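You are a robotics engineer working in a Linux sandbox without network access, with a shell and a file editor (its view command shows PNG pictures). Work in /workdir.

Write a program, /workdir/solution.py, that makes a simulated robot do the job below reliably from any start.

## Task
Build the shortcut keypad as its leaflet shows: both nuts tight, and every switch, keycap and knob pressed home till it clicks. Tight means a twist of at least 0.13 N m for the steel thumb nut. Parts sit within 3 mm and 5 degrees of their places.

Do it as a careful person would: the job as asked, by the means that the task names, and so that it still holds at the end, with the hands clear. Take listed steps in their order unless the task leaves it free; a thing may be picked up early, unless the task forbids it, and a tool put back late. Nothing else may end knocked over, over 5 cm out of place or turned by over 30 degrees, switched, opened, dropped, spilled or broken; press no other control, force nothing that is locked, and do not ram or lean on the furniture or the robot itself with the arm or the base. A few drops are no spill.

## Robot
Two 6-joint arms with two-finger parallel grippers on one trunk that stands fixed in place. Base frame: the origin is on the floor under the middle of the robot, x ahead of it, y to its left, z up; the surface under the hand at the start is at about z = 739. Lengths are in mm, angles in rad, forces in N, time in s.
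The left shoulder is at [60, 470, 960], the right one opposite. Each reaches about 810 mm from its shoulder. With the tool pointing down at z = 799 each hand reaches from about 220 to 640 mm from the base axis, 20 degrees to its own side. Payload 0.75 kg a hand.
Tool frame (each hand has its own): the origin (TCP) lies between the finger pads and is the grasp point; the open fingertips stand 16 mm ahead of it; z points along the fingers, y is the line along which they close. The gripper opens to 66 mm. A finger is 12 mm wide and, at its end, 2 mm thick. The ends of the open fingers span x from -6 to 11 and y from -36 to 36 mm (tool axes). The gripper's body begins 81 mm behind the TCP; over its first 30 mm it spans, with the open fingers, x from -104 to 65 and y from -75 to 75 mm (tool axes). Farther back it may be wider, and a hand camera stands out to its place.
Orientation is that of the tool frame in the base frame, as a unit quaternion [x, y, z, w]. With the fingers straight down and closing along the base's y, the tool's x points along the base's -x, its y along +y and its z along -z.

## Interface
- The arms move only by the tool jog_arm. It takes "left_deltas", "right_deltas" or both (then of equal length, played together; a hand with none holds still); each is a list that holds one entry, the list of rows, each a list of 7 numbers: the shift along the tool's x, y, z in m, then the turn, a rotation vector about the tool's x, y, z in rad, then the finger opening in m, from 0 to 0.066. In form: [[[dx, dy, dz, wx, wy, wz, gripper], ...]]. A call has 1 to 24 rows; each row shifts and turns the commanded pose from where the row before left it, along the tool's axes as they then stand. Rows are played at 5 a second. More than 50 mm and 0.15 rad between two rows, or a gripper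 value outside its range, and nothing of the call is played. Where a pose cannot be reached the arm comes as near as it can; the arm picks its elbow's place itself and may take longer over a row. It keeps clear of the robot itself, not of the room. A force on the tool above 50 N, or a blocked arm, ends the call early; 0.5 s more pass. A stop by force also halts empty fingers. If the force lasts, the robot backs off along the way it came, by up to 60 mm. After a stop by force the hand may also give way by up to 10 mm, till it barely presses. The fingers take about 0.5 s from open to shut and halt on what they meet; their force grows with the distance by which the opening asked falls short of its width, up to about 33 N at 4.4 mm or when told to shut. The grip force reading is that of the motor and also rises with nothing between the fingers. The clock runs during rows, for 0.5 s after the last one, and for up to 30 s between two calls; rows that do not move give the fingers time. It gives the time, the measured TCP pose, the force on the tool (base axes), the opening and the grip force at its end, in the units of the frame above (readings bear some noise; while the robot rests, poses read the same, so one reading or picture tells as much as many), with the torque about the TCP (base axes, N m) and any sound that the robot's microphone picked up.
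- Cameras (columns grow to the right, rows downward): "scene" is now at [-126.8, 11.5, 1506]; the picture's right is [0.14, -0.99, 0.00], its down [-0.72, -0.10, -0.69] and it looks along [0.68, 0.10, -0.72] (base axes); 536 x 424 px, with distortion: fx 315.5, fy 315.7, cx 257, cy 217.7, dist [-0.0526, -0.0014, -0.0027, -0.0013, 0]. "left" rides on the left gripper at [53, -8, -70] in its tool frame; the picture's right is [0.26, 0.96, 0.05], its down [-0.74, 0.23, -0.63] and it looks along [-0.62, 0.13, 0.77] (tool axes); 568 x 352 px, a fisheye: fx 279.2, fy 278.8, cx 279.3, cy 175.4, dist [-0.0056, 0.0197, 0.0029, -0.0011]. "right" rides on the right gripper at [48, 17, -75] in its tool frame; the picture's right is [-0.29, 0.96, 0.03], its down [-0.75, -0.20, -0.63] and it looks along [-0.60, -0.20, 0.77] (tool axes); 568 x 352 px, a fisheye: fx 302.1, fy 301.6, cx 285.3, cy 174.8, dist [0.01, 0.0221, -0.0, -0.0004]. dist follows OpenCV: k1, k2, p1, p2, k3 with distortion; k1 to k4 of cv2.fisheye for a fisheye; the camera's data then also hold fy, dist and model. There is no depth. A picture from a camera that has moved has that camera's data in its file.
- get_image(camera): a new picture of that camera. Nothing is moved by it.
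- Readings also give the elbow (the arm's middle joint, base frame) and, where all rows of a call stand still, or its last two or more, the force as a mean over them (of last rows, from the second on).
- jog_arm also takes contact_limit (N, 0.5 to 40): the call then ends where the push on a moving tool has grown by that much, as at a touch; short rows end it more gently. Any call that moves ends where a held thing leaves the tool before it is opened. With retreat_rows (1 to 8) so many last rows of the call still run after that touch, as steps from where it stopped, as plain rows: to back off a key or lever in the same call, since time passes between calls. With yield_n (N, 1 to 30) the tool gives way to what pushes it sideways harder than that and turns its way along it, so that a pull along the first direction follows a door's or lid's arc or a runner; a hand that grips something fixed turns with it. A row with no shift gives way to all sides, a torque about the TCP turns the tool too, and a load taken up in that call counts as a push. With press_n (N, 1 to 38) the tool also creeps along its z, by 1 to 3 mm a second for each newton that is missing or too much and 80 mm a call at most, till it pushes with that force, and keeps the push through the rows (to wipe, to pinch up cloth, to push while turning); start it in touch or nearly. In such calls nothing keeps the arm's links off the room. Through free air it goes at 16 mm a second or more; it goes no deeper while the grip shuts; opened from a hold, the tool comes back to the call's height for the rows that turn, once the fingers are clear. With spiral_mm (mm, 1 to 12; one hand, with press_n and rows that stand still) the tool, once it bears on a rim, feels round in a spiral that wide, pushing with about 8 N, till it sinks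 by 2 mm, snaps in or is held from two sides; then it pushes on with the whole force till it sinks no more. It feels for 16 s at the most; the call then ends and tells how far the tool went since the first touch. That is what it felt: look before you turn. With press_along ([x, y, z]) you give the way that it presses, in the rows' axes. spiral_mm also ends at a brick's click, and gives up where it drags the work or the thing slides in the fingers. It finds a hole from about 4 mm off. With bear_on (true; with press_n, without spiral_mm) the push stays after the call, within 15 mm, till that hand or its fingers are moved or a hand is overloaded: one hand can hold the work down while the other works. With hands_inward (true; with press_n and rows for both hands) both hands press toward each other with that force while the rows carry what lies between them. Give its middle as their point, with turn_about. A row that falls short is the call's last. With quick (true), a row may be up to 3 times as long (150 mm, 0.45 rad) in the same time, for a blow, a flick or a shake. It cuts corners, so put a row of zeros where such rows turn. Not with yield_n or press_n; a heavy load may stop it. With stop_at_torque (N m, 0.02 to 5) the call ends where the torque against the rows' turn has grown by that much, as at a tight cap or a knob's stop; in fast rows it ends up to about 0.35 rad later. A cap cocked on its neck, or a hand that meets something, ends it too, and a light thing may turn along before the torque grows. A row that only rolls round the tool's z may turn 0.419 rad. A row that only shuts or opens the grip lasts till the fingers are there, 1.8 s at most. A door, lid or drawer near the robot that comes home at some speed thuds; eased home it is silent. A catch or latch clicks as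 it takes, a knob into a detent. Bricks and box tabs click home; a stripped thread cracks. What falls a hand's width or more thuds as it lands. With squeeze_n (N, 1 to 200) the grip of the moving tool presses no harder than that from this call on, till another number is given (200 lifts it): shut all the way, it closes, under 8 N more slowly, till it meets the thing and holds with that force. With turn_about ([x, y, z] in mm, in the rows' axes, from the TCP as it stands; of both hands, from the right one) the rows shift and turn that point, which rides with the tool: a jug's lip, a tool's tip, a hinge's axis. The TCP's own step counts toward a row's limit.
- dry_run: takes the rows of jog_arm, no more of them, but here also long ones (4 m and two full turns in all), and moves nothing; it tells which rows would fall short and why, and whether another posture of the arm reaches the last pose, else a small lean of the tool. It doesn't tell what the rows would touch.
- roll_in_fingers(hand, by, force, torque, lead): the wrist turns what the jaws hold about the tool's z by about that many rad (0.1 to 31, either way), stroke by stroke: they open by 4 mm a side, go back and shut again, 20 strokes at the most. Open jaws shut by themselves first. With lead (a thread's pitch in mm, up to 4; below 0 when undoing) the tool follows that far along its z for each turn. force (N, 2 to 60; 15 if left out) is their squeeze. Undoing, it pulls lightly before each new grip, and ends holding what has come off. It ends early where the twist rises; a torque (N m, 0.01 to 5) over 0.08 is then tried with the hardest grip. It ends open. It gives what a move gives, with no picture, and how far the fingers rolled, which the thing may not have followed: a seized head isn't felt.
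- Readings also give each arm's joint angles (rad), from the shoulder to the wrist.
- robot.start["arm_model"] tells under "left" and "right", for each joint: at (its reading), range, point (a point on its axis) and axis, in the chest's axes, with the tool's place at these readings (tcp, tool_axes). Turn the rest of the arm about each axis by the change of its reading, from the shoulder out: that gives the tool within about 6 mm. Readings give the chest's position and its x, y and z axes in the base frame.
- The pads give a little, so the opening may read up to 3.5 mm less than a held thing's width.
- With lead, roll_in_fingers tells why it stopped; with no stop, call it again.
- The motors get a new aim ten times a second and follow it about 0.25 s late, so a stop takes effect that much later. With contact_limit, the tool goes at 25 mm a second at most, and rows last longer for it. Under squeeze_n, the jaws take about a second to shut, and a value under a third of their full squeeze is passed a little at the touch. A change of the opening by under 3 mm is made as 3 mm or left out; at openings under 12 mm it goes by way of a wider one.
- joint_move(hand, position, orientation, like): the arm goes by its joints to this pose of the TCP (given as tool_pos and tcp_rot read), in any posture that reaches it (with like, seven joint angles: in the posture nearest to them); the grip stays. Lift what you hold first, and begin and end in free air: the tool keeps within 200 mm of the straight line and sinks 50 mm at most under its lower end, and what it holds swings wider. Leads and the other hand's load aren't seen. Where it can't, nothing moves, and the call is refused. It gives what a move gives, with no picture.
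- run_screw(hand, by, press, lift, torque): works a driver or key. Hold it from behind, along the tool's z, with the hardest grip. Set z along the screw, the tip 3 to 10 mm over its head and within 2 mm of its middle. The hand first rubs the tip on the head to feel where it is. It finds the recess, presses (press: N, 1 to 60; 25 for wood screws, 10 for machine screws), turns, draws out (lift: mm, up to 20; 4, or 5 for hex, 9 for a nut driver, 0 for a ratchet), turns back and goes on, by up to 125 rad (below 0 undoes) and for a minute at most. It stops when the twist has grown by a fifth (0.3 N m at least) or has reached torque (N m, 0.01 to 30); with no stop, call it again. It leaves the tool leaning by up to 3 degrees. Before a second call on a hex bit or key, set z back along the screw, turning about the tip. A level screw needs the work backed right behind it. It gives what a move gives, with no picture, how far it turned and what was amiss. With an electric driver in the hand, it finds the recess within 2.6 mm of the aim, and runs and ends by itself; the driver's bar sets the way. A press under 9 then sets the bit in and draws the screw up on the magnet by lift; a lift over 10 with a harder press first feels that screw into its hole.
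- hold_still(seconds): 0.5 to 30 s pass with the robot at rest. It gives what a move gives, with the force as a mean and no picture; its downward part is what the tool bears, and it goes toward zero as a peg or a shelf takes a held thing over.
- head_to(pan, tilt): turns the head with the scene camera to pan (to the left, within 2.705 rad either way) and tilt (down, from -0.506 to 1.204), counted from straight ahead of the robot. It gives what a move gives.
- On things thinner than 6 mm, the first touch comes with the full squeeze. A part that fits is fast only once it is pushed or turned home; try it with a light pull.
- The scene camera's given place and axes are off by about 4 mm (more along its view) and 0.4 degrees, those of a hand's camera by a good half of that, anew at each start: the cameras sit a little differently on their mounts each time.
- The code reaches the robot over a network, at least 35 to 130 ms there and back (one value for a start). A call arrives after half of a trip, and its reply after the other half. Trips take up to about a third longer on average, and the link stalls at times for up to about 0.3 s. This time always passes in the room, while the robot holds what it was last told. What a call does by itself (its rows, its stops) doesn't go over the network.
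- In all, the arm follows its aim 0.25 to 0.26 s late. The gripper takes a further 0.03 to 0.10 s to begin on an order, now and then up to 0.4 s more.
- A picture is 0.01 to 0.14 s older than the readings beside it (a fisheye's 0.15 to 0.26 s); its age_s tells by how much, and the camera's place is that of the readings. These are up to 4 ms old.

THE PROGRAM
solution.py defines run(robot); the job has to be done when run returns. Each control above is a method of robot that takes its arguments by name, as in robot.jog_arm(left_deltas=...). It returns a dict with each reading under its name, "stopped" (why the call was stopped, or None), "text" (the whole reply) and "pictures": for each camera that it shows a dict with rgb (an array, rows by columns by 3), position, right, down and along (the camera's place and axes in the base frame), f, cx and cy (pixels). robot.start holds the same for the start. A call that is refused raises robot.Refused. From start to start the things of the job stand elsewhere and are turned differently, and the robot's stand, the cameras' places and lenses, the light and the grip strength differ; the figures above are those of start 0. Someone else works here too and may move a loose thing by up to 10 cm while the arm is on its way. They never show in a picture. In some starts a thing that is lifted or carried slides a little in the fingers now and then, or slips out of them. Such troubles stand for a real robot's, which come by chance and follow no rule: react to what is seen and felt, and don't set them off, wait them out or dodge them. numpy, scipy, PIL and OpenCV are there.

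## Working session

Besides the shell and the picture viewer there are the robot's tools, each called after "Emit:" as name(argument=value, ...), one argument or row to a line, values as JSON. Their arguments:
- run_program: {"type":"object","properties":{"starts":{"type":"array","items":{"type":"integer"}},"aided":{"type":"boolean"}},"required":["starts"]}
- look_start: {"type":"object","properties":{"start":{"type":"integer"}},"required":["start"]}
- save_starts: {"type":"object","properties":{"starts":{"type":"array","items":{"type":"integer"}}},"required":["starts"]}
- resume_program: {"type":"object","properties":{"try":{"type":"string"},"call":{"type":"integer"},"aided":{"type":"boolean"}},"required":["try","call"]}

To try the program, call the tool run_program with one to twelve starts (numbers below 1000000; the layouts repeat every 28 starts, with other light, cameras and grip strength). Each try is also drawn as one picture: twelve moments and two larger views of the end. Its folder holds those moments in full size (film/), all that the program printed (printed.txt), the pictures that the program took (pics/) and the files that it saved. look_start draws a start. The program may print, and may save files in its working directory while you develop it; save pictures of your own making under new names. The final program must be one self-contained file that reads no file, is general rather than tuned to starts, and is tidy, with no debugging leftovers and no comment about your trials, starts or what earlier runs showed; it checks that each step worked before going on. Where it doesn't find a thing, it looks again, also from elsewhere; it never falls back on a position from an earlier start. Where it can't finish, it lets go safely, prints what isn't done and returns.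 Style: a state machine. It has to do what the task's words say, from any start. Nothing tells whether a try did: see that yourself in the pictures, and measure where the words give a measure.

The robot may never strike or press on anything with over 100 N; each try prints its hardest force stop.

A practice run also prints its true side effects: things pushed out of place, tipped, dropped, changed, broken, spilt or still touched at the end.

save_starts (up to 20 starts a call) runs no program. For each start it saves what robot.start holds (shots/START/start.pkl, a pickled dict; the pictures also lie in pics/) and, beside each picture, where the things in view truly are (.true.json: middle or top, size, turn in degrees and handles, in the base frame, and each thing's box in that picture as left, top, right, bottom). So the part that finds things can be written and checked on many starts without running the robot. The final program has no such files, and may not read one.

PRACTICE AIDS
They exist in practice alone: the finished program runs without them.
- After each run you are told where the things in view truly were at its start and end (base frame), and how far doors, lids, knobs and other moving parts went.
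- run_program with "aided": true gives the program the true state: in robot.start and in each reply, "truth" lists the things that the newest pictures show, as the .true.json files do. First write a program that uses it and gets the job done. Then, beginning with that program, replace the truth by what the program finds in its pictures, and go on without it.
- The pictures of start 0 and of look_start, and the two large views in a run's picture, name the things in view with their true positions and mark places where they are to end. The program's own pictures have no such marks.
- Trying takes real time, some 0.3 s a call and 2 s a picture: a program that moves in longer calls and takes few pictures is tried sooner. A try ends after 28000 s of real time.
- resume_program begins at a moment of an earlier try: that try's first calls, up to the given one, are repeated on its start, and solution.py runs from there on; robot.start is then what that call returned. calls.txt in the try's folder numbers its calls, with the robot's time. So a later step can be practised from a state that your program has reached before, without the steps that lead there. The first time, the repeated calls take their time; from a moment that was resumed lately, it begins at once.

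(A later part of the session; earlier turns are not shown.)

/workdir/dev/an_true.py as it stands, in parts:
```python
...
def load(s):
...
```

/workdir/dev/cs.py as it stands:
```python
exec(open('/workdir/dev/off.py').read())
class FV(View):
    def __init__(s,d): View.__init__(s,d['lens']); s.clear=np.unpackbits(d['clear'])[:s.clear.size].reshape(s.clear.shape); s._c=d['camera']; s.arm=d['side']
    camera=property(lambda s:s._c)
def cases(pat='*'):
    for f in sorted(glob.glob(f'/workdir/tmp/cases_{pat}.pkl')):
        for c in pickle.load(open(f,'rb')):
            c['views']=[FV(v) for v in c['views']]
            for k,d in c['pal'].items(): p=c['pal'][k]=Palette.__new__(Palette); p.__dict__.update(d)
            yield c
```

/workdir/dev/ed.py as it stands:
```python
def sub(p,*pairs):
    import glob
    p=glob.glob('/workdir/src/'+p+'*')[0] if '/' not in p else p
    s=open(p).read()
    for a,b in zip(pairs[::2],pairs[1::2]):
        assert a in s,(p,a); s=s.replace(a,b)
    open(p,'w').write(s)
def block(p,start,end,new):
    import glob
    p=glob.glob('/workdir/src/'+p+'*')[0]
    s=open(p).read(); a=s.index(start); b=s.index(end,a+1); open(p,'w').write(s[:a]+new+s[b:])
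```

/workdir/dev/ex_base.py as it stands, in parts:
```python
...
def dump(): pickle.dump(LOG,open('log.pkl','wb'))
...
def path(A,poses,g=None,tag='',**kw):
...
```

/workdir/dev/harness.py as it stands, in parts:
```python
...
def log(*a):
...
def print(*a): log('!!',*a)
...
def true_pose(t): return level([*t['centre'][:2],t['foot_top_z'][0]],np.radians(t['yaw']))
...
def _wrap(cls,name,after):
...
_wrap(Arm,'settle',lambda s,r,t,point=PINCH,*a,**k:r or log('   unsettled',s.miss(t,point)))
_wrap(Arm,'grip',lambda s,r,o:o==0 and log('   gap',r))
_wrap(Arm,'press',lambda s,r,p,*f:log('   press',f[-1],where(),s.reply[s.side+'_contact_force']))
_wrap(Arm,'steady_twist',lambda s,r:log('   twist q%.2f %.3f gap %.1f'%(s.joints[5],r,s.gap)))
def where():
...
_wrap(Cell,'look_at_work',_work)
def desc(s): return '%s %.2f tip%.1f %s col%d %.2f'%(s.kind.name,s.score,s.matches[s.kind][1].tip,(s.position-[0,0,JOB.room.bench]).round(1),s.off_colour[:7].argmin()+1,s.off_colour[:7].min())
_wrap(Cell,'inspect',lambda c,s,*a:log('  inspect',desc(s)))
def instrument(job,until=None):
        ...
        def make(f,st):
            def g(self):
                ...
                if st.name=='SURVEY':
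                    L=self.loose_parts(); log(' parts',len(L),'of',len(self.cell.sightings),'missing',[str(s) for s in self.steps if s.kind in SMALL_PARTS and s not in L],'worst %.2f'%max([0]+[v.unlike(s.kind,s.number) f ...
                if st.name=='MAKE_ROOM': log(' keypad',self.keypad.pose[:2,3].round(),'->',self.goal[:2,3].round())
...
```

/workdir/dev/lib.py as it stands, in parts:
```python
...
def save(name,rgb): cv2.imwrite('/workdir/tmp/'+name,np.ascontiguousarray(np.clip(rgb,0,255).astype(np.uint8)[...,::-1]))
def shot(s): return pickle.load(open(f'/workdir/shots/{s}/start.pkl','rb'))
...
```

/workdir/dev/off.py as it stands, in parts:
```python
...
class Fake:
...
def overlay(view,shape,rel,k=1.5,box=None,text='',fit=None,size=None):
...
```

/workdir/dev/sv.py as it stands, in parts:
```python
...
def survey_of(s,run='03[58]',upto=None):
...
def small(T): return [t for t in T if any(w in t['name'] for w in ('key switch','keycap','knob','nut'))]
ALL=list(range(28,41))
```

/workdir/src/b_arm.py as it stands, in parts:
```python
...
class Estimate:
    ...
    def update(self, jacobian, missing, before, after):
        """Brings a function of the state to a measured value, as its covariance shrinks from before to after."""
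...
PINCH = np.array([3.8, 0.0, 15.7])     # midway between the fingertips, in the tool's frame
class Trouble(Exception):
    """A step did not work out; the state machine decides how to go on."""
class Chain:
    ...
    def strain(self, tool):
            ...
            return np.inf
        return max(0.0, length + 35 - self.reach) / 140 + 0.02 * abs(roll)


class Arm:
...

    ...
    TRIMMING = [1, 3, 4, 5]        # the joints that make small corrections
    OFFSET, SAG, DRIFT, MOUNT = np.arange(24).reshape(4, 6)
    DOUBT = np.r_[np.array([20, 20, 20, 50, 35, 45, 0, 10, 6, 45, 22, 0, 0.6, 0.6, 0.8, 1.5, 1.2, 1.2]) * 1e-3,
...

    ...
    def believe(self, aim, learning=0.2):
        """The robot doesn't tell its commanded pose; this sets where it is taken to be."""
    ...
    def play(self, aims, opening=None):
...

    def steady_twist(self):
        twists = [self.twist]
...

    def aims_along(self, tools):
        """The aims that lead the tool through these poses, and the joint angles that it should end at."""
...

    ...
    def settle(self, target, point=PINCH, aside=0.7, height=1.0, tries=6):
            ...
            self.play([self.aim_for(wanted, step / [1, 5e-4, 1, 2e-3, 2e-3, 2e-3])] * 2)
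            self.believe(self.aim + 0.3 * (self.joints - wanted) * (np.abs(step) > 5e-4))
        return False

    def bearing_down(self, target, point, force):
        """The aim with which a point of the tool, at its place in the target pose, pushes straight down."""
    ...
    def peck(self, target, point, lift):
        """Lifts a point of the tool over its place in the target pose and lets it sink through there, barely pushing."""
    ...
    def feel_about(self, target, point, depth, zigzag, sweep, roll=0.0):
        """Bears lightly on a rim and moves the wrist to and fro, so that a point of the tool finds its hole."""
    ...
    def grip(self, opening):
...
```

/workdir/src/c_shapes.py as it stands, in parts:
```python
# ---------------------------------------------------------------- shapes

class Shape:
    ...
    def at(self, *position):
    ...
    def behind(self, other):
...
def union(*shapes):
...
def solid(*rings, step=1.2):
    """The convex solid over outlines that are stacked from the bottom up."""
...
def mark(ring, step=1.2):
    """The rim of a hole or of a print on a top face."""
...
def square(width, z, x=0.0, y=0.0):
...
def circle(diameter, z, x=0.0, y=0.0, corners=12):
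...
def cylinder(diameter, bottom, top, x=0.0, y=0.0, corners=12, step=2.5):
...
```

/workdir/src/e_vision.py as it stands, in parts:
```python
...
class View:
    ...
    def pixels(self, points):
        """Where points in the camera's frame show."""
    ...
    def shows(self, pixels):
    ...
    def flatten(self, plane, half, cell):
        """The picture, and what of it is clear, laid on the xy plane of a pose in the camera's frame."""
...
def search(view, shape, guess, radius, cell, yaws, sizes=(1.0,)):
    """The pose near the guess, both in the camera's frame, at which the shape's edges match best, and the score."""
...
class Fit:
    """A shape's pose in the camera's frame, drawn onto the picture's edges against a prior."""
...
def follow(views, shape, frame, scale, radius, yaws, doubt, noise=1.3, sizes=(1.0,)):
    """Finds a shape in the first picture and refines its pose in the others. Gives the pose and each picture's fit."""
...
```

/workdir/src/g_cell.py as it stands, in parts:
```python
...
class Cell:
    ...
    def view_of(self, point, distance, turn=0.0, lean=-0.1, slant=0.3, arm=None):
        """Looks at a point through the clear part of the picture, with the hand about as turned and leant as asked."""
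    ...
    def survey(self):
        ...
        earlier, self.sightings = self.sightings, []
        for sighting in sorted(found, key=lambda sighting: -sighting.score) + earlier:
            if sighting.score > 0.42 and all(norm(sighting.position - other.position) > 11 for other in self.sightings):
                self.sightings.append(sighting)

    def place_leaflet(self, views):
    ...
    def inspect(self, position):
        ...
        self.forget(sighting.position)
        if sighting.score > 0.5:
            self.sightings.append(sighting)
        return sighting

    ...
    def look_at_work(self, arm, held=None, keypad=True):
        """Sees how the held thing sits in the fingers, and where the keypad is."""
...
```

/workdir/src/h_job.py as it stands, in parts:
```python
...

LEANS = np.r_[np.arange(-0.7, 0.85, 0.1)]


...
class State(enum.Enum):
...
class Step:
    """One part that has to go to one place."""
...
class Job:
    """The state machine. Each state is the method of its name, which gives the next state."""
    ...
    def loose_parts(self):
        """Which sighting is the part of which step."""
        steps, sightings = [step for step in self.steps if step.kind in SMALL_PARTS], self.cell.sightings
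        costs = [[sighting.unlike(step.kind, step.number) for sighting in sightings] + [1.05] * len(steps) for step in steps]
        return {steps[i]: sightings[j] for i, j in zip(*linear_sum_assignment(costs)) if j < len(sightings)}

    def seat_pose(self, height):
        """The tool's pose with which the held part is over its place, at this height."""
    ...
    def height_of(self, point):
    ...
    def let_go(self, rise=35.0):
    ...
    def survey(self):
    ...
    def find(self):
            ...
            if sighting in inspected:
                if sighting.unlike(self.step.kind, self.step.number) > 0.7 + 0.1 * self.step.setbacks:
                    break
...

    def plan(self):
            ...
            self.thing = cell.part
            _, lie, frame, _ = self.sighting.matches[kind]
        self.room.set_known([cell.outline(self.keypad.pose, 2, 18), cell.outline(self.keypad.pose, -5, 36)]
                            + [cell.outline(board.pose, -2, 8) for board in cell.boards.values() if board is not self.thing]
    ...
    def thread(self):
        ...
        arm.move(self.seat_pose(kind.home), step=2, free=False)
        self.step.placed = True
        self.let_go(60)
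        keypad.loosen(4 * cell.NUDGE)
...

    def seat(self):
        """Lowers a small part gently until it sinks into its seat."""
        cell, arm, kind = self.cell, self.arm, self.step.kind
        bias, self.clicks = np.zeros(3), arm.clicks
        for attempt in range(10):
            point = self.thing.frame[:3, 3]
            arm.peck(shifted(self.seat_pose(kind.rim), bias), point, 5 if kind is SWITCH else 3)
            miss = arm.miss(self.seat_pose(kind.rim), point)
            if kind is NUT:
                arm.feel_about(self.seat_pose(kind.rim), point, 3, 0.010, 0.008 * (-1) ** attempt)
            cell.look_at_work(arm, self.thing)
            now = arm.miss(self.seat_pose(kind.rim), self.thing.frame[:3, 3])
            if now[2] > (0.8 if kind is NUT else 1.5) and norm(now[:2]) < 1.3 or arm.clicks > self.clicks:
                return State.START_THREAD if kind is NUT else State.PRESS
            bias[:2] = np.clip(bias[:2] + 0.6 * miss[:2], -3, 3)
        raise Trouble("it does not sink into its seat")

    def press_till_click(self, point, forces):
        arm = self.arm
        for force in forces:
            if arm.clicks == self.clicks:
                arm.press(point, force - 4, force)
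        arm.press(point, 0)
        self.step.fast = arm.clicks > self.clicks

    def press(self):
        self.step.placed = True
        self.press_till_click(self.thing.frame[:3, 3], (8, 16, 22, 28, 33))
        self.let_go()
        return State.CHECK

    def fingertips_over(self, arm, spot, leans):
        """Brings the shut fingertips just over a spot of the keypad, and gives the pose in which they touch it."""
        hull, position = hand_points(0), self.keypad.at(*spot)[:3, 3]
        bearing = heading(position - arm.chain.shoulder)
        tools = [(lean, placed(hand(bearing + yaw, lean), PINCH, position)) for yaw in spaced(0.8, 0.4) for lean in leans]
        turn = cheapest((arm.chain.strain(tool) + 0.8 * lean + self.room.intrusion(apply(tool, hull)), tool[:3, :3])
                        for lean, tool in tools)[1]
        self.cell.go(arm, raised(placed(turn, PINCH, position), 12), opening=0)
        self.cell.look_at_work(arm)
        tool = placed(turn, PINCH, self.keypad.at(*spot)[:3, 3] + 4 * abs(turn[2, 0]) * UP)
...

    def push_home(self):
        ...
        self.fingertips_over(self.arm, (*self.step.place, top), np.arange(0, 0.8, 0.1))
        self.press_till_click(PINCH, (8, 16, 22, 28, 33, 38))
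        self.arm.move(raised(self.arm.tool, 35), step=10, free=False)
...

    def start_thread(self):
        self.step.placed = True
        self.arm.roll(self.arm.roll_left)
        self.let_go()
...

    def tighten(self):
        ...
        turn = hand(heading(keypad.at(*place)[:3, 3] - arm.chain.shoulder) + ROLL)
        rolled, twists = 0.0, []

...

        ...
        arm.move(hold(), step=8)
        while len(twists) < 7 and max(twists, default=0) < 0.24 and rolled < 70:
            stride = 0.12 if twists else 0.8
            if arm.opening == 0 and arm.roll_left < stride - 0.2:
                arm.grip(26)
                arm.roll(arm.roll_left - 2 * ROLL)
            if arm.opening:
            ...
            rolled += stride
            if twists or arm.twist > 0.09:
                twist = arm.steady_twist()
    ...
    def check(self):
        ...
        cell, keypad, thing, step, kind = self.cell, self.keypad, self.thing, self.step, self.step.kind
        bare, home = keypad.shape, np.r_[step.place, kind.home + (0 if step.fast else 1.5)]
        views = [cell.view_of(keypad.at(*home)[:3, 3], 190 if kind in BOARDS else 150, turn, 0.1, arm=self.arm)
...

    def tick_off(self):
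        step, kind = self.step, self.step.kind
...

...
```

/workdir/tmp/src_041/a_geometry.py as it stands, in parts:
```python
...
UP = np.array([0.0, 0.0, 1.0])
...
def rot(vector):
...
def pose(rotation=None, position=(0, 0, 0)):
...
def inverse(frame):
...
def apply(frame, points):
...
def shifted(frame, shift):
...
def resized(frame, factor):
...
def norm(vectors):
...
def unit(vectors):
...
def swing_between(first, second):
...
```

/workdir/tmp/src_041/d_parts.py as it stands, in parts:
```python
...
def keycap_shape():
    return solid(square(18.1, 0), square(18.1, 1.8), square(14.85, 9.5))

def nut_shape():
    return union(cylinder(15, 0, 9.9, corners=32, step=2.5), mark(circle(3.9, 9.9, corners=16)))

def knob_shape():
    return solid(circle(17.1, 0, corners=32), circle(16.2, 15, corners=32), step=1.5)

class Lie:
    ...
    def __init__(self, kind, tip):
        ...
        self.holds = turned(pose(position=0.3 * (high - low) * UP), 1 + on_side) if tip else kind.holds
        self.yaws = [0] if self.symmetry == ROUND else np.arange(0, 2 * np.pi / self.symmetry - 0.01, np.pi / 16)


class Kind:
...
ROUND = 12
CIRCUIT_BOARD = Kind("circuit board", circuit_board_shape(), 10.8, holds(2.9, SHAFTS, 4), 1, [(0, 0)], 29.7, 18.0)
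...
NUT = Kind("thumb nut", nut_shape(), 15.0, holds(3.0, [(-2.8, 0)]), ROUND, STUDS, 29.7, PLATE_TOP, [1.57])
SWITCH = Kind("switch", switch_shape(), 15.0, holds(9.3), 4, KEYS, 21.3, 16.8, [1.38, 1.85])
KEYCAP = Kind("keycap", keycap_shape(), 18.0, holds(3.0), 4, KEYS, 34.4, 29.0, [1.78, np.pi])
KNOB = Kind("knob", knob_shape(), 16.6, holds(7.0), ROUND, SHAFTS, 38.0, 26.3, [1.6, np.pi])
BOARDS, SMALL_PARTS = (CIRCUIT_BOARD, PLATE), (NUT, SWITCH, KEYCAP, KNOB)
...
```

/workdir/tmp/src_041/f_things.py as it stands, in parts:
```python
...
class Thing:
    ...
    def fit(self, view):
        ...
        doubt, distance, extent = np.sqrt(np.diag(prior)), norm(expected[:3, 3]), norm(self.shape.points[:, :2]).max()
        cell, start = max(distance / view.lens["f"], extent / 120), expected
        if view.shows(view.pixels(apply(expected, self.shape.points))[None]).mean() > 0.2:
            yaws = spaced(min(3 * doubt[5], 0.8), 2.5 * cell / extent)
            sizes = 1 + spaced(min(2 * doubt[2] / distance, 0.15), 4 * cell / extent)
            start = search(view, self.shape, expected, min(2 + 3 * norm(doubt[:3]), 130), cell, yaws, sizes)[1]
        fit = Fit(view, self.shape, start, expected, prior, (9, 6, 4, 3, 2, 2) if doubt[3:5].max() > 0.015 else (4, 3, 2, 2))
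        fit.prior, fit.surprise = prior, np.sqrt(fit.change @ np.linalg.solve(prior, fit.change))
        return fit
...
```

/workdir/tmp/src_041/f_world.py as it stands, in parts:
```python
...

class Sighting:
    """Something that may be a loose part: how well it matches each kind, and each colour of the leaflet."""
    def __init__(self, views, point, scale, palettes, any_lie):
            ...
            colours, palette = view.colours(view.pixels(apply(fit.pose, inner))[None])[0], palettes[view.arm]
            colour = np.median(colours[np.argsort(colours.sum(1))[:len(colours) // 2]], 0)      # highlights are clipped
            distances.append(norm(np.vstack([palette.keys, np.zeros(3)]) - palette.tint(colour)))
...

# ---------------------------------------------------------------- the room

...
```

```bash
cd /workdir && cat > tmp/e.py <<'E'
import sys; sys.path.insert(0,'/workdir/dev')
from ed import *
sub('b_arm','return max(0.0, length + 35 - self.reach) / 140 + 0.02 * abs(roll)','return (max(0.0, length + 45 - self.reach) / 60) ** 2 + 0.02 * abs(roll)',
'''            self.believe(self.aim + 0.3 * (self.joints - wanted) * (np.abs(step) > 5e-4))
''','''            error = self.joints - wanted
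            self.believe(self.aim + 0.3 * error * (np.abs(step) > 5e-4) + error[2] * self.FOLDING)
''','''    OFFSET, SAG''','''    FOLDING = np.array([0, -0.5, 1, 0, -0.5, 0])       # how they go with the elbow when the wrist comes nearer
    OFFSET, SAG''')
block('b_arm','    def steady_twist','    def aims_along','')
sub('d_parts','''    return solid(square(18.1, 0), square(18.1, 1.8), square(14.85, 9.5))''',
'''    return union(solid(square(18, 0), square(17.6, 3), square(15.45, 9.7)), solid(square(6, -0.05), square(6, 1)))''',
'''    return union(cylinder(15, 0, 9.9, corners=32, step=2.5), mark(circle(3.9, 9.9, corners=16)))''',
'''    return union(cylinder(14.85, 0, 9.9, corners=32), cylinder(3.9, -0.05, 9.95, corners=16))''',
'''    return solid(circle(17.1, 0, corners=32), circle(16.2, 15, corners=32), step=1.5)''',
'''    return union(solid(circle(17.1, 0, corners=32), circle(16.2, 15, corners=32), step=1.5), cylinder(5.5, -0.05, 1))''',
'''        self.yaws = [0] if self.symmetry == ROUND else np.arange(0, 2 * np.pi / self.symmetry - 0.01, np.pi / 16)
''','''        yaws = [0] if self.symmetry == ROUND else np.arange(0, 2 * np.pi / self.symmetry - 0.01, np.pi / 16)
        self.yaw_ranges = np.array_split(yaws, 1 + on_side)
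''',
'KEYS, 34.4, 29.0, [1.78, np.pi]','KEYS, 35.0, 30.5, [1.87, np.pi]','[1.38, 1.85]','[1.38, 1.8]','KEYS, 21.3, 16.8','KEYS, 21.6, 17.1')
block('f_world','class Sighting','# ------------------------------------------------'+'---------------- the room','''class Match:
    """How well a kind of part, lying in one way, fits the pictures of a spot."""

    def __init__(self, views, weights, spot, scale, lie, yaws):
        self.lie = lie
        self.frame, self.fits = follow(views, lie.shape, pose(position=spot + UP), scale, 14, yaws, [4, 4, 3.5, 0.003, 0.003, 0.15])
        self.score = np.average([fit.support for fit in self.fits], weights=weights)
        self.score = self.score * (1.2 if lie.kind is SWITCH else 1) - 0.07 * (lie.tip > 0)

    def unexplained(self, views, weights, spot, scale):
        return np.average([np.log(unexplained(view, self.lie.shape, fit.pose, apply(inverse(view.camera), spot) / scale))
                           for view, fit in zip(views, self.fits)], weights=weights)

    def note_colour(self, views, weights, palettes):
        """Notes how little this looks like the part for each of its kind's places."""
        kind, distances, brightness = self.lie.kind, [], []
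        painted = kind.shape.points[kind.shape.points[:, 2] >= 8 * (kind is SWITCH)]
        inner = apply(self.lie.pose, 0.35 * painted.mean(0) + 0.65 * painted)
        for view, fit in zip(views, self.fits):
            colours, palette = view.colours(view.pixels(apply(fit.pose, inner))[None])[0], palettes[view.arm]
            colour = np.median(colours[np.argsort(colours.sum(1))[:2 * len(colours) // 3]], 0)      # highlights are clipped
            tints = palette.keys if kind in (SWITCH, KEYCAP) else np.zeros((len(kind.places), 3))
            distances.append(norm(tints - palette.tint(colour)))
            brightness.append(colour.max())
        off_colour = np.average(distances, 0, weights * np.clip(260 - np.array(brightness), 5, 35))
        darkness = np.clip((110 - np.average(brightness, weights=weights)) / 35, 0, 1)
        self.unlike = 2 * (0.85 - self.score) + off_colour + 0.7 * abs(darkness - (kind is KNOB))


class Sighting:
    """Something that may be a loose part, with its best match of each kind."""

    def __init__(self, views, spot, scale, palettes, any_lie):
        ball = np.vstack([circle(30, 0, corners=6), circle(30, 18, corners=6)]) + spot

        def worth(view):
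            camera = view.camera
            clear = view.shows(view.pixels(apply(inverse(camera), ball))[None]).mean()
            return (clear + 0.01) ** 4 * (camera[2, 3] - spot[2]) / norm(camera[:3, 3] - spot) ** 2

        views = sorted(views, key=worth, reverse=True)[:3]
        weights = [worth(view) ** 2 for view in views]
        matches = [Match(views, weights, spot, scale, lie, yaws)
                   for kind in SMALL_PARTS for lie in kind.lies if any_lie or not lie.tip for yaws in lie.yaw_ranges]
        middle = max(matches, key=lambda match: match.score).frame[:3, 3] + 7 * UP
        left = np.array([match.unexplained(views, weights, middle, scale) for match in matches])
        for match, excess in zip(matches, left - left.min()):
            match.score -= excess * (0.1 if match.lie.kind is NUT else 0.25)       # steel mirrors its surroundings
        self.matches = {match.lie.kind: match for match in sorted(matches, key=lambda match: match.score)}
        for match in self.matches.values():
            match.note_colour(views, weights, palettes)
        self.best = min(self.matches.values(), key=lambda match: match.unlike.min())
        self.position, self.doubt = self.best.frame[:3, 3], self.best.unlike.min()

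    def unlike(self, step):
        """How little this looks like the part that a step needs."""
        return 1.5 * self.matches[step.kind].unlike[step.number] - 0.5 * self.doubt


''')
sub('f_things','''        cell, start = max(distance / view.lens["f"], extent / 120), expected
        if view.shows(view.pixels(apply(expected, self.shape.points))[None]).mean() > 0.2:
''','''        cell, starts = max(distance / view.lens["f"], extent / 140), [expected]
        if view.shows(view.pixels(apply(expected, self.shape.points))[None]).mean() > min(0.2, norm(doubt[:3]) / 50):
''','''            start = search(view, self.shape, expected, min(2 + 3 * norm(doubt[:3]), 130), cell, yaws, sizes)[1]
        fit = Fit(view, self.shape, start, expected, prior, (9, 6, 4, 3, 2, 2) if doubt[3:5].max() > 0.015 else (4, 3, 2, 2))
''','''            starts.append(search(view, self.shape, expected, min(2 + 3 * norm(doubt[:3]), 130), cell, yaws, sizes)[1])
        reaches = (9, 6, 4, 3, 2, 2) if doubt[3:5].max() > 0.015 else (4, 3, 2, 2)
        fit = max((Fit(view, self.shape, start, expected, prior, reaches) for start in starts), key=lambda fit: fit.support)
''')
sub('g_cell','key=lambda sighting: -sighting.score)','key=lambda sighting: sighting.doubt)','if sighting.score > 0.42 and','if sighting.doubt < 1.05 and',
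'''        if sighting.score > 0.5:
            self.sightings.append(sighting)
''','''        self.sightings.append(sighting)
''')
sub('h_job','sighting.unlike(step.kind, step.number)','sighting.unlike(step)','sighting.unlike(self.step.kind, self.step.number) > 0.7 + 0.1','sighting.unlike(self.step) > 0.85 + 0.05',
'''            _, lie, frame, _ = self.sighting.matches[kind]
''','''            lie, frame = self.sighting.matches[kind].lie, self.sighting.matches[kind].frame
''')
block('h_job','    def seat(self):','    def fingertips_over','''    def seat(self):
        """Lowers a small part gently until it sinks into its seat or is held by it from the side."""
        cell, arm, kind = self.cell, self.arm, self.step.kind
        bias, self.clicks = np.zeros(3), arm.clicks

        def miss():
            return arm.miss(self.seat_pose(kind.rim), self.thing.frame[:3, 3])[:3]

        def lean_on(shift):
            tool = shifted(self.seat_pose(kind.rim), shift - miss()[2] * UP)
            arm.play([arm.bearing_down(tool, self.thing.frame[:3, 3], 1.2)] * 3)

        def is_caught():
            aside = unit(arm.tool[:3, 1] * [1, 1, 0])
            lean_on(4.5 * aside)
            cell.look_at_work(arm, self.thing)
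            caught = abs(miss() @ aside) < 1.2
            lean_on(0 * aside)
            return caught

        for attempt in range(10):
            arm.peck(shifted(self.seat_pose(kind.rim), bias), self.thing.frame[:3, 3], 5 if kind is SWITCH else 3)
            bias[:2] = np.clip(bias[:2] + 0.6 * miss()[:2], -3, 3)
            if kind is NUT:
                arm.feel_about(self.seat_pose(kind.rim), self.thing.frame[:3, 3], 3, 0.010, 0.008 * (-1) ** attempt)
            cell.look_at_work(arm, self.thing)
            if arm.clicks > self.clicks or norm(miss()[:2]) < 1.4 and (miss()[2] > 2.0 or miss()[2] > -0.5 and is_caught()):
                self.step.placed = True
                return State.START_THREAD if kind is NUT else State.PRESS
        raise Trouble("it does not sink into its seat")

    def press_till_click(self, point, most):
        arm, force = self.arm, 2
        while arm.clicks == self.clicks and force < most:
            force += 6
            arm.press(point, force - 3, force)
        arm.press(point, *np.geomspace(force, 1, 4)[1:])
        self.step.fast = arm.clicks > self.clicks

    def press(self):
        self.press_till_click(self.thing.frame[:3, 3], 26)
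        self.let_go()
        return State.CHECK

''')
sub('h_job','self.press_till_click(PINCH, (8, 16, 22, 28, 33, 38))','self.press_till_click(PINCH, 44 if self.step.setbacks else 38)',
'''        self.step.placed = True
        self.arm.roll''','''        self.arm.roll''','rolled, twists = 0.0, []','rolled, firm = 0.0, 0')
block('h_job','        while len(twists) < 7','            if arm.opening == 0 and arm.roll_left','''        while firm < 4 and rolled < 55:
            stride = 0.2 if firm else 0.4 if arm.twist > 0.1 or height < NUT.home + 1.5 else 0.8
''')
block('h_job','            if twists or arm.twist > 0.09','        arm.grip(26)\n        for each','''            firm += sum(arm.twist > twist for twist in (TIGHT + 0.04, TIGHT + 0.11))
            self.step.fast = firm >= 3
''')
sub('h_job','LEANS = np.r_[np.arange(-0.7, 0.85, 0.1)]\n','LEANS = np.arange(-0.7, 0.85, 0.1)\nTIGHT = 0.13       # N m\n')
block('h_job','        bare, home = keypad.shape','    def tick_off','''        highest = kind.home if step.fast else kind.rim - 1.5
        bare, place = keypad.shape, np.r_[step.place, np.clip(self.height_of(thing.pose[:3, 3]), kind.home, highest)]
        views = [cell.view_of(keypad.at(*place)[:3, 3], 190 if kind in BOARDS else 150, turn, 0.1, arm=self.arm)
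                 for turn in (-0.6, 0.6)]
        keypad.shape, thing.shape = union(bare, kind.shape.at(*place)), kind.shape.behind(bare.at(*-place))
        seen = [keypad.watch(view, cell.NUDGE, support=0.4, in_view=0.1) for view in views]
        thing.relocate(keypad.at(*place), [1.0, 1.0, 2.5, 0.03, 0.03, 0.03])
        seen += [thing.track(view, 0.4) for view in views]
        keypad.shape, thing.shape = bare, kind.shape
        corners = thing.scale * kind.shape.points
        misses = apply(inverse(keypad.at(*place)) @ thing.pose, corners) - corners
        if sum(seen) < 3 or norm(misses / [2.5, 2.5, 5]).max() > 1:
            step.placed, step.fast = False, kind in BOARDS
            raise Trouble("it does not sit at its place")
        return State.TICK_OFF if step.fast else State.TIGHTEN if kind is NUT else State.PUSH_HOME

''')
sub('/workdir/dev/harness.py',
"""_wrap(Arm,'steady_twist',lambda s,r:log('   twist q%.2f %.3f gap %.1f'%(s.joints[5],r,s.gap)))""",
"""_wrap(Arm,'roll',lambda s,r,a:s.twist>0.1 and log('   twist q%.2f %.3f gap %.1f'%(s.joints[5],s.twist,s.gap)))""",
"o==0 and log('   gap',r)","o==0 and JOB.state.name!='TIGHTEN' and log('   gap',r)",
"(s.kind.name,s.score,s.matches[s.kind][1].tip,(s.position-[0,0,JOB.room.bench]).round(1),s.off_colour[:7].argmin()+1,s.off_colour[:7].min())",
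"(s.best.lie.kind.name,s.best.score,s.best.lie.tip,(s.position-[0,0,JOB.room.bench]).round(1),s.best.unlike.argmin()+1,s.doubt)",
"v.unlike(s.kind,s.number)","v.unlike(s)")
E
python3 tmp/e.py; cat > dev/cls.py <<'E'
exec(open('/workdir/dev/cs.py').read())
import collections; R=collections.defaultdict(list); t0=time.time(); N=0
KN={'itch':SWITCH,'ycap':KEYCAP,' nut':NUT,'knob':KNOB}
for c in cases(*sys.argv[1:2]):
    s=Sighting(c['views'],c['spot'],c['scale'],c['pal'],True); N+=1; b=s.best; kind=c['name'] and KN.get(c['name'][-4:])
    ok=kind is b.lie.kind and abs(np.degrees(b.lie.tip)-c['tilt'])<12
    if ok: R[kind.name,round(b.lie.tip,1)].append((b.score,s.doubt,s.position[2]-c['spot'][2]))
    else: print(c['run'][-2:],c['n'],c['name'] or '?'+c['step'],c['tilt'],'->',b.lie.kind.name,'%.1f %.2f doubt %.2f'%(b.lie.tip,b.score,s.doubt))
for k,v in R.items(): v=np.array(v); print(k,len(v),'score',np.percentile(v[:,0],[0,50]),'doubt',np.percentile(v[:,1],[50,100]),'z',np.percentile(v[:,2],[10,50,90]))
print((time.time()-t0)/N)
E
python3 dev/cls.py; cat tmp/a.py
```

```text
29 398 pink keycap 0 -> switch 0.0 0.43 doubt 1.01
29 457 pink keycap 0 -> switch 0.0 0.31 doubt 1.24
31 148 ?keycap 2 None -> keycap 3.1 0.68 doubt 0.47
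31 311 ?thumb nut 1 None -> thumb nut 0.0 0.76 doubt 0.91
31 315 ?thumb nut 1 None -> thumb nut 0.0 0.76 doubt 0.92
31 381 ?thumb nut 1 None -> thumb nut 0.0 0.75 doubt 0.94
31 386 ?thumb nut 1 None -> switch 1.4 0.38 doubt 0.97
31 390 ?thumb nut 1 None -> knob 0.0 0.13 doubt 1.77
31 408 ?thumb nut 1 None -> thumb nut 0.0 0.72 doubt 0.33
31 412 ?thumb nut 1 None -> thumb nut 0.0 0.73 doubt 0.34
31 445 ?thumb nut 2 None -> keycap 0.0 0.49 doubt 0.76
31 450 ?thumb nut 2 None -> thumb nut 0.0 0.75 doubt 0.93
31 455 ?thumb nut 2 None -> thumb nut 1.6 0.40 doubt 1.01
31 513 ?thumb nut 2 None -> thumb nut 0.0 0.76 doubt 0.85
31 518 ?thumb nut 2 None -> keycap 1.9 0.37 doubt 0.99
31 700 ?switch 1 None -> switch 0.0 0.75 doubt 0.25
31 704 ?switch 1 None -> switch 0.0 0.71 doubt 0.33
31 729 ?switch 1 None -> switch 0.0 0.68 doubt 0.42
31 793 ?switch 2 None -> switch 0.0 0.66 doubt 0.49
31 855 ?switch 3 None -> switch 0.0 0.72 doubt 0.32
31 859 ?switch 3 None -> switch 0.0 0.75 doubt 0.28
31 966 ?switch 4 None -> switch 0.0 0.66 doubt 0.43
31 970 ?switch 4 None -> switch 0.0 0.71 doubt 0.40
37 952 ?switch 4 None -> switch 1.8 0.10 doubt 1.65
37 1171 ?keycap 1 None -> keycap 3.1 0.72 doubt 0.29
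37 1175 ?keycap 1 None -> keycap 3.1 0.69 doubt 0.35
37 1198 ?keycap 1 None -> switch 0.0 0.39 doubt 0.99
37 1202 ?keycap 1 None -> switch 0.0 0.47 doubt 0.83
37 1342 ?keycap 2 None -> knob 0.0 0.42 doubt 1.76
37 1348 ?keycap 2 None -> knob 0.0 0.54 doubt 1.63
37 1353 ?keycap 2 None -> knob 0.0 0.38 doubt 1.35
37 1359 ?keycap 2 None -> knob 0.0 0.43 doubt 0.94
37 1363 ?keycap 2 None -> switch 1.4 0.34 doubt 1.19
('switch', 0) 34 score [0.64 0.78] doubt [0.28 0.69] z [0.22 1.56 5.91]
('thumb nut', 0) 22 score [0.69 0.78] doubt [0.21 0.47] z [-3.21 -1.66  0.8 ]
('keycap', 0) 29 score [0.57 0.74] doubt [0.31 0.62] z [-1.53 -0.19  2.21]
('keycap', 1.9) 4 score [0.63 0.66] doubt [0.55 0.7 ] z [-2.92 -1.44 -0.25]
('keycap', 3.1) 2 score [0.71 0.72] doubt [0.34 0.36] z [1.16 1.29 1.42]
0.4284645107484633
exec(open('dev/sv.py').read())
ims=[]
for s in ALL:
    old,views,T=survey_of(s); N={t['name']:t for t in T}; t0=time.time()
    j=Job(Fake(shot(s))); c=j.cell; c.estimate=old.estimate; c.arms=old.arms; c.keypad=j.keypad=old.keypad; c.boards={CIRCUIT_BOARD:old.circuit_board,PLATE:old.plate}
    r=c.room; r.bench,r.leaflet,r.leaflet_width=old.room.bench,old.room.leaflet,old.room.leaflet_width
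    it=iter([v for v in views if not v.calib]); c.view_of=lambda *a,**k:next(it); c.track_big_things=lambda v:None
    j.survey(); L=j.loose_parts(); off=c.keypad.pose[:3,3]-true_pose(N['keypad base'])[:3,3]; o=[]; dz=[]
    for st,p in L.items():
        t=min(small(T),key=lambda t:norm(p.position[:2]-off[:2]-t['centre'][:2])); d=p.position-off-true_pose(t)[:3,3]
        o.append(t['name'][:2]+t['name'].split()[-1][0] if norm(d[:2])<8 else '?'); dz+=[d[2]] if norm(d[:2])<8 else []
    print(s,len(L),len(c.sightings),' '.join(o),np.sort([p.unlike(st.kind,st.number) for st,p in L.items()])[-3:],np.percentile(dz,[0,50,100]).round(1),(inverse(old.room.leaflet)@r.leaflet)[:3,3].round(),round(r.leaflet[2,3]-r.bench),'%.0fs'%(time.time()-t0),end=' ')
    t0=time.time(); g,sw,way=plan_keypad(c,L.values()); print(c.keypad.pose[:2,3].round(),g[:2,3].round(),len(way),'%.1f'%(time.time()-t0))
    im=np.dstack([r.cluttered*r.clutter_height*4]*3).astype(np.uint8)
    for p in L.values(): cv2.circle(im,tuple(map(int,r.cells(p.position))),7,(255,0,0) if p in way else (0,255,0),-1)
    for F,col in [(c.keypad.pose,(0,100,255)),(g,(255,255,0))]+[(b.pose,(255,0,255)) for b in c.boards.values()]: cv2.polylines(im,[r.cells(c.outline(F,0)).astype(np.int32)],True,col,2)
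    cv2.polylines(im,[r.cells(apply(r.leaflet,oblong(r.leaflet_width,300,0,y=150))).astype(np.int32)],True,(255,100,0),2)
    ims.append(cv2.resize(im.transpose(1,0,2)[::-1,::-1],None,fx=.42,fy=.42,interpolation=cv2.INTER_AREA))
save('m.png',grid(ims[1:],4))
```

```bash
cd /workdir && cat > dev/mkcases_survey.py <<'E'
# survey cases (3 best views per spot) from the old survey recordings -> tmp/sv_<s>.pkl
exec(open('/workdir/dev/sv.py').read())
def freeze(v): return dict(lens=v.lens,clear=np.packbits(v.clear),camera=v.camera,side=v.arm.side)
for s in ALL:
    old,views,T=survey_of(s); N={t['name']:t for t in T}
    j=Job(Fake(shot(s))); c=j.cell; c.estimate=old.estimate; c.arms=old.arms; c.keypad=j.keypad=old.keypad; c.boards={CIRCUIT_BOARD:old.circuit_board,PLATE:old.plate}
    r=c.room; r.bench,r.leaflet,r.leaflet_width=old.room.bench,old.room.leaflet,old.room.leaflet_width
    it=iter([v for v in views if not v.calib]); c.view_of=lambda *a,**k:next(it); c.track_big_things=lambda v:None; G=[]
    class Sighting:
        doubt=9
        def __init__(self,views,spot,*a): G.append((views,spot))
    c.survey(); off=c.keypad.pose[:3,3]-true_pose(N['keypad base'])[:3,3]
    pickle.dump(dict(views=[freeze(v) for v in G[0][0]],spots=[g[1] for g in G],scale=c.estimate.scale,pal={a.side:vars(p) for a,p in c.palettes.items()},truth=[(t['name'],np.array(t['centre'])+off,t['tilt']) for t in small(T)]),open(f'/workdir/tmp/sv_{s}.pkl','wb'))
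E
python3 dev/mkcases_survey.py; cat > dev/svt.py <<'E'
exec(open('/workdir/dev/cs.py').read())
from multiprocessing import Pool
cv2.setNumThreads(1)
def one(s):
    d=pickle.load(open(f'/workdir/tmp/sv_{s}.pkl','rb')); views=[FV(v) for v in d['views']]; t0=time.time()
    for k,e in d['pal'].items(): p=d['pal'][k]=Palette.__new__(Palette); p.__dict__.update(e)
    F=[]
    for g in sorted((Sighting(views,p,d['scale'],d['pal'],False) for p in d['spots']),key=lambda g:g.doubt):
        if g.doubt<1.05 and all(norm(g.position-o.position)>11 for o in F): F.append(g)
    j=Job.__new__(Job); j.steps=[Step(k,n) for k in SMALL_PARTS for n in range(len(k.places))]; j.cell=Fake(0); j.cell.sightings=F; L=j.loose_parts(); o=[]
    for st,p in L.items():
        t=min(d['truth'],key=lambda t:norm((p.position-t[1])[:2])); ok=norm((p.position-t[1])[:2])<8
        o.append((t[0][:2]+t[0].split()[-1][0] if ok else '?')+('(%.2f)'%p.unlike(st) if p.unlike(st)>0.75 else ''))
    return '%d %d/%d %s false %s %s %.0fs'%(s,len(L),len(F),' '.join(o),np.sort([g.doubt for g in F if g not in L.values()])[:3],[int(getattr(p.matches[st.kind],'brightness',0)) for st,p in L.items() if st.kind in (NUT,KNOB)],time.time()-t0)
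for l in Pool(2).map(one,list(map(int,sys.argv[1:])) or range(28,41)): print(l)
E
sed -i 's/        darkness = np.clip((110 - np.average(brightness, weights=weights)) \/ 35, 0, 1)/        self.brightness = np.average(brightness, weights=weights)\n        darkness = np.clip((110 - self.brightness) \/ 35, 0, 1)/' src/f_world.py; OMP_NUM_THREADS=1 python3 dev/svt.py; cat > tmp/n.py <<'E'
exec(open('/workdir/dev/cs.py').read())
ims=[]
for c in cases('042_start[23][19]'):
    k=(c['run'][-2:],c['n'])
    if k in {('29',398),('29',457),('31',311),('31',445),('31',450)}:
        s=Sighting(c['views'],c['spot'],c['scale'],c['pal'],True); m=s.matches[KEYCAP if k[0]=='29' else NUT]; print(k,[(q.lie.tip,round(q.score,2),int(q.brightness)) for q in s.matches.values()])
        for v in c['views']: ims.append(overlay(v,m.lie.shape,resized(inverse(v.camera)@m.frame,1/c['scale']),box=1.7,size=250,text='%s %d %.2f'%(*k,m.score)))
save('m.png',grid(ims,5))
E
python3 tmp/n.py
```

```text
28 18/28 stn stn pis ors yes res grs bls whs pik ork yek rek grk blk whk blk blk false [0.77 0.77 0.81] [191, 205, 48, 41] 14s
29 18/32 stn stn grs ors yes res pis bls whs grk ork yek rek pik blk whk blk ? false [0.7  0.79 0.83] [193, 165, 51, 34] 10s
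30 18/28 stn stn pis ors yes res grs bls whs pik ork yek rek grk blk ? blk blk false [0.65 0.7  0.8 ] [187, 210, 28, 31] 13s
31 18/29 stn stn bls ors yes grs pis res whs blk ork yek grk pik rek whk ? ? false [0.69 0.75 0.86] [125, 201, 27, 30] 14s
32 18/24 stn stn bls ors yes grs pis res whs blk ork yek grk pik(0.99) rek whk ? ? false [0.8  0.82 0.94] [133, 173, 52, 40] 8s
33 18/37 stn stn grs ors yes res bls pis whs grk ork yek rek blk pik whk blk ? false [0.65 0.7  0.79] [171, 183, 55, 46] 13s
34 18/32 stn stn pis ors yes grs res bls ? pik ork yek grk rek blk whk blk blk false [0.36 0.43 0.55] [221, 179, 33, 42] 11s
35 18/27 stn stn bls ors yes grs pis(0.84) res whs blk ork yek grk pik rek whk blk blk(0.96) false [0.85 0.87 0.87] [198, 189, 71, 38] 13s
36 18/33 stn stn bls ors yes grs pis res whs blk ork yek grk ? ? ? ? ? false [0.65 0.71 0.85] [164, 177, 43, 34] 11s
37 18/38 stn stn bls ors yes grs pis res whs blk ork yek grk pik rek whk blk ? false [0.55 0.67 0.74] [198, 205, 39, 32] 13s
38 17/32 stn stn pis(0.93) ors yes grs res bls ? rek yek(0.78) grk ork blk whk blk(0.85) blk false [0.36 0.69 0.72] [167, 191, 43, 40] 10s
39 18/29 stn stn bls ors yes grs pis res whs blk ork yek grk pik rek whk blk blk false [0.6  0.8  0.86] [175, 122, 57, 52] 14s
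40 18/36 stn whs grs ?(0.96) yes res bls pis ? grk ork yek rek blk pik whk ? ? false [0.58 0.69 0.72] [142, 193, 50, 38] 13s
('29', 398) [(0, np.float64(0.43), 245), (0, np.float64(0.41), 245), (1.6, np.float64(0.63), 246), (0, np.float64(0.2), 246)]
('29', 457) [(0, np.float64(0.31), 225), (0, np.float64(0.3), 225), (1.6, np.float64(0.63), 225), (1.57, np.float64(0.25), 225)]
('31', 311) [(1.87, np.float64(0.15), 96), (3.141592653589793, np.float64(0.26), 79), (1.38, np.float64(0.4), 97), (0, np.float64(0.76), 73)]
('31', 445) [(0, np.float64(0.58), 84), (1.6, np.float64(0.56), 113), (1.57, np.float64(0.56), 91), (0, np.float64(0.49), 183)]
('31', 450) [(1.87, np.float64(0.1), 79), (0, np.float64(0.33), 75), (0, np.float64(0.75), 70), (1.38, np.float64(0.3), 85)]
```

View /workdir/tmp/m.png

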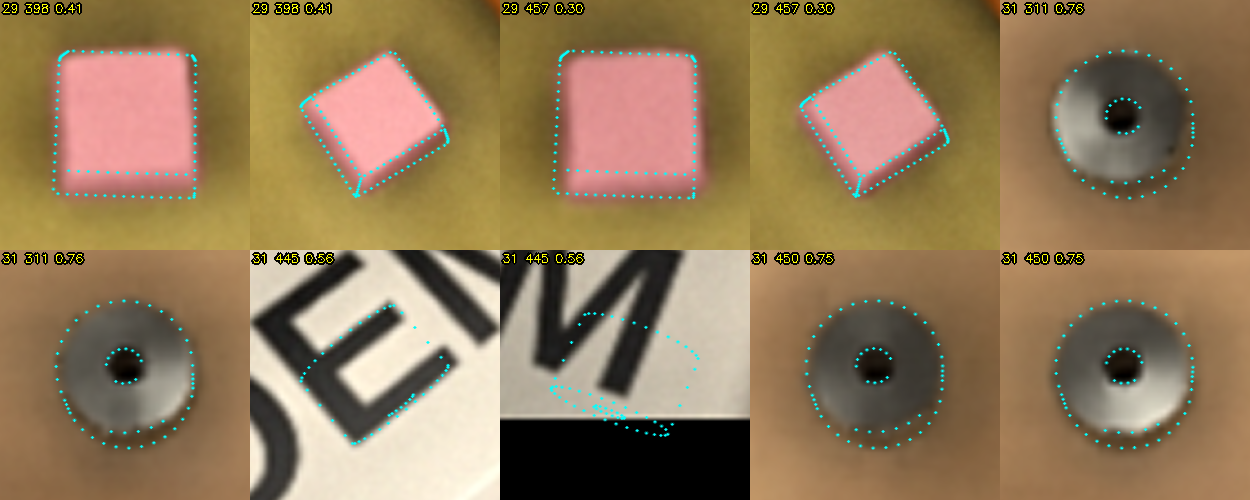

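```bash
cd /workdir && cat > tmp/e.py <<'E'
import sys; sys.path.insert(0,'/workdir/dev')
from ed import *
sub('f_world','[:2 * len(colours) // 3]','[:len(colours) // 2]','(110 - self.brightness) / 35','(85 - self.brightness) / 35',
'''        for match, excess in zip(matches, left - left.min()):
            match.score -= excess * (0.1 if match.lie.kind is NUT else 0.25)       # steel mirrors its surroundings
''','''        for match, own in zip(matches, left):
            if match.lie.kind is NUT:       # steel mirrors its surroundings
                match.score -= 0.1 * (own - left.min())
            else:
                match.score -= 0.15 * (own - left.min()) + 0.12 * (own + 2.3)
''')
sub('/workdir/dev/svt.py',"    return '%d","""    def crop(p):
        if p is None: return np.zeros((72,72,3),np.uint8)
        v=min((v for v in views if v.shows(v.pixels(apply(inverse(v.camera),circle(20,5)+p.position))[None]).all()),key=lambda v:norm(v.camera[:3,3]-p.position),default=views[0]); c=apply(inverse(v.camera),p.position+6*UP)
        return np.clip(v.flatten(pose(rot(swing_between(UP,unit(c))),c),(36,36),0.5)[0][:72,:72],0,255).astype(np.uint8)
    return np.hstack([crop(L.get(st)) for st in j.steps]+[crop(g) for g in ([g for g in F if g not in L.values()]+[None]*3)[:3]]),'%d""",
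"for l in Pool(2).map(one,list(map(int,sys.argv[1:])) or range(28,41)): print(l)","R=Pool(2).map(one,list(map(int,sys.argv[1:])) or range(28,41)); save('m.png',np.vstack([r[0] for r in R])); print('\\n'.join(r[1] for r in R))",
"o.append((t[0][:2]+t[0].split()[-1][0] if ok else '?')+('(%.2f)'%p.unlike(st) if p.unlike(st)>0.75 else ''))","o+=['%s(%.2f)'%(st,p.unlike(st))]*bool(p.unlike(st)>0.7)")
E
python3 tmp/e.py;  OMP_NUM_THREADS=1 python3 dev/svt.py
```

```text
28 18/19  false [0.97] [185, 176, 43, 36] 14s
29 18/24  false [0.8  0.91 0.96] [176, 147, 51, 31] 10s
30 18/22 switch 1(0.71) false [0.79 0.84 0.89] [167, 188, 23, 24] 13s
31 18/23  false [0.75 0.91 0.97] [173, 113, 27, 26] 14s
32 18/19 switch 2(0.77) switch 5(0.81) false [1.01] [151, 121, 51, 38] 8s
33 18/24  false [0.71 0.72 0.72] [164, 150, 50, 39] 14s
34 18/26 switch 7(0.78) false [0.73 0.84 0.87] [162, 154, 42, 30] 11s
35 18/20 switch 5(0.85) knob 1(0.87) false [0.91 0.97] [178, 179, 35, 66] 13s
36 18/22  false [0.94 1.03 1.03] [150, 161, 40, 33] 12s
37 18/29 switch 5(0.79) false [0.82 0.82 0.85] [170, 185, 30, 28] 13s
38 18/26 switch 1(0.85) switch 5(0.84) keycap 2(0.76) false [0.3  0.78 0.82] [151, 172, 39, 42] 10s
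39 18/25  false [0.64 0.68 0.69] [162, 110, 53, 49] 14s
40 17/21 switch 3(0.87) switch 7(0.95) false [0.74 0.77 0.82] [125, 190, 35, 44] 12s
```

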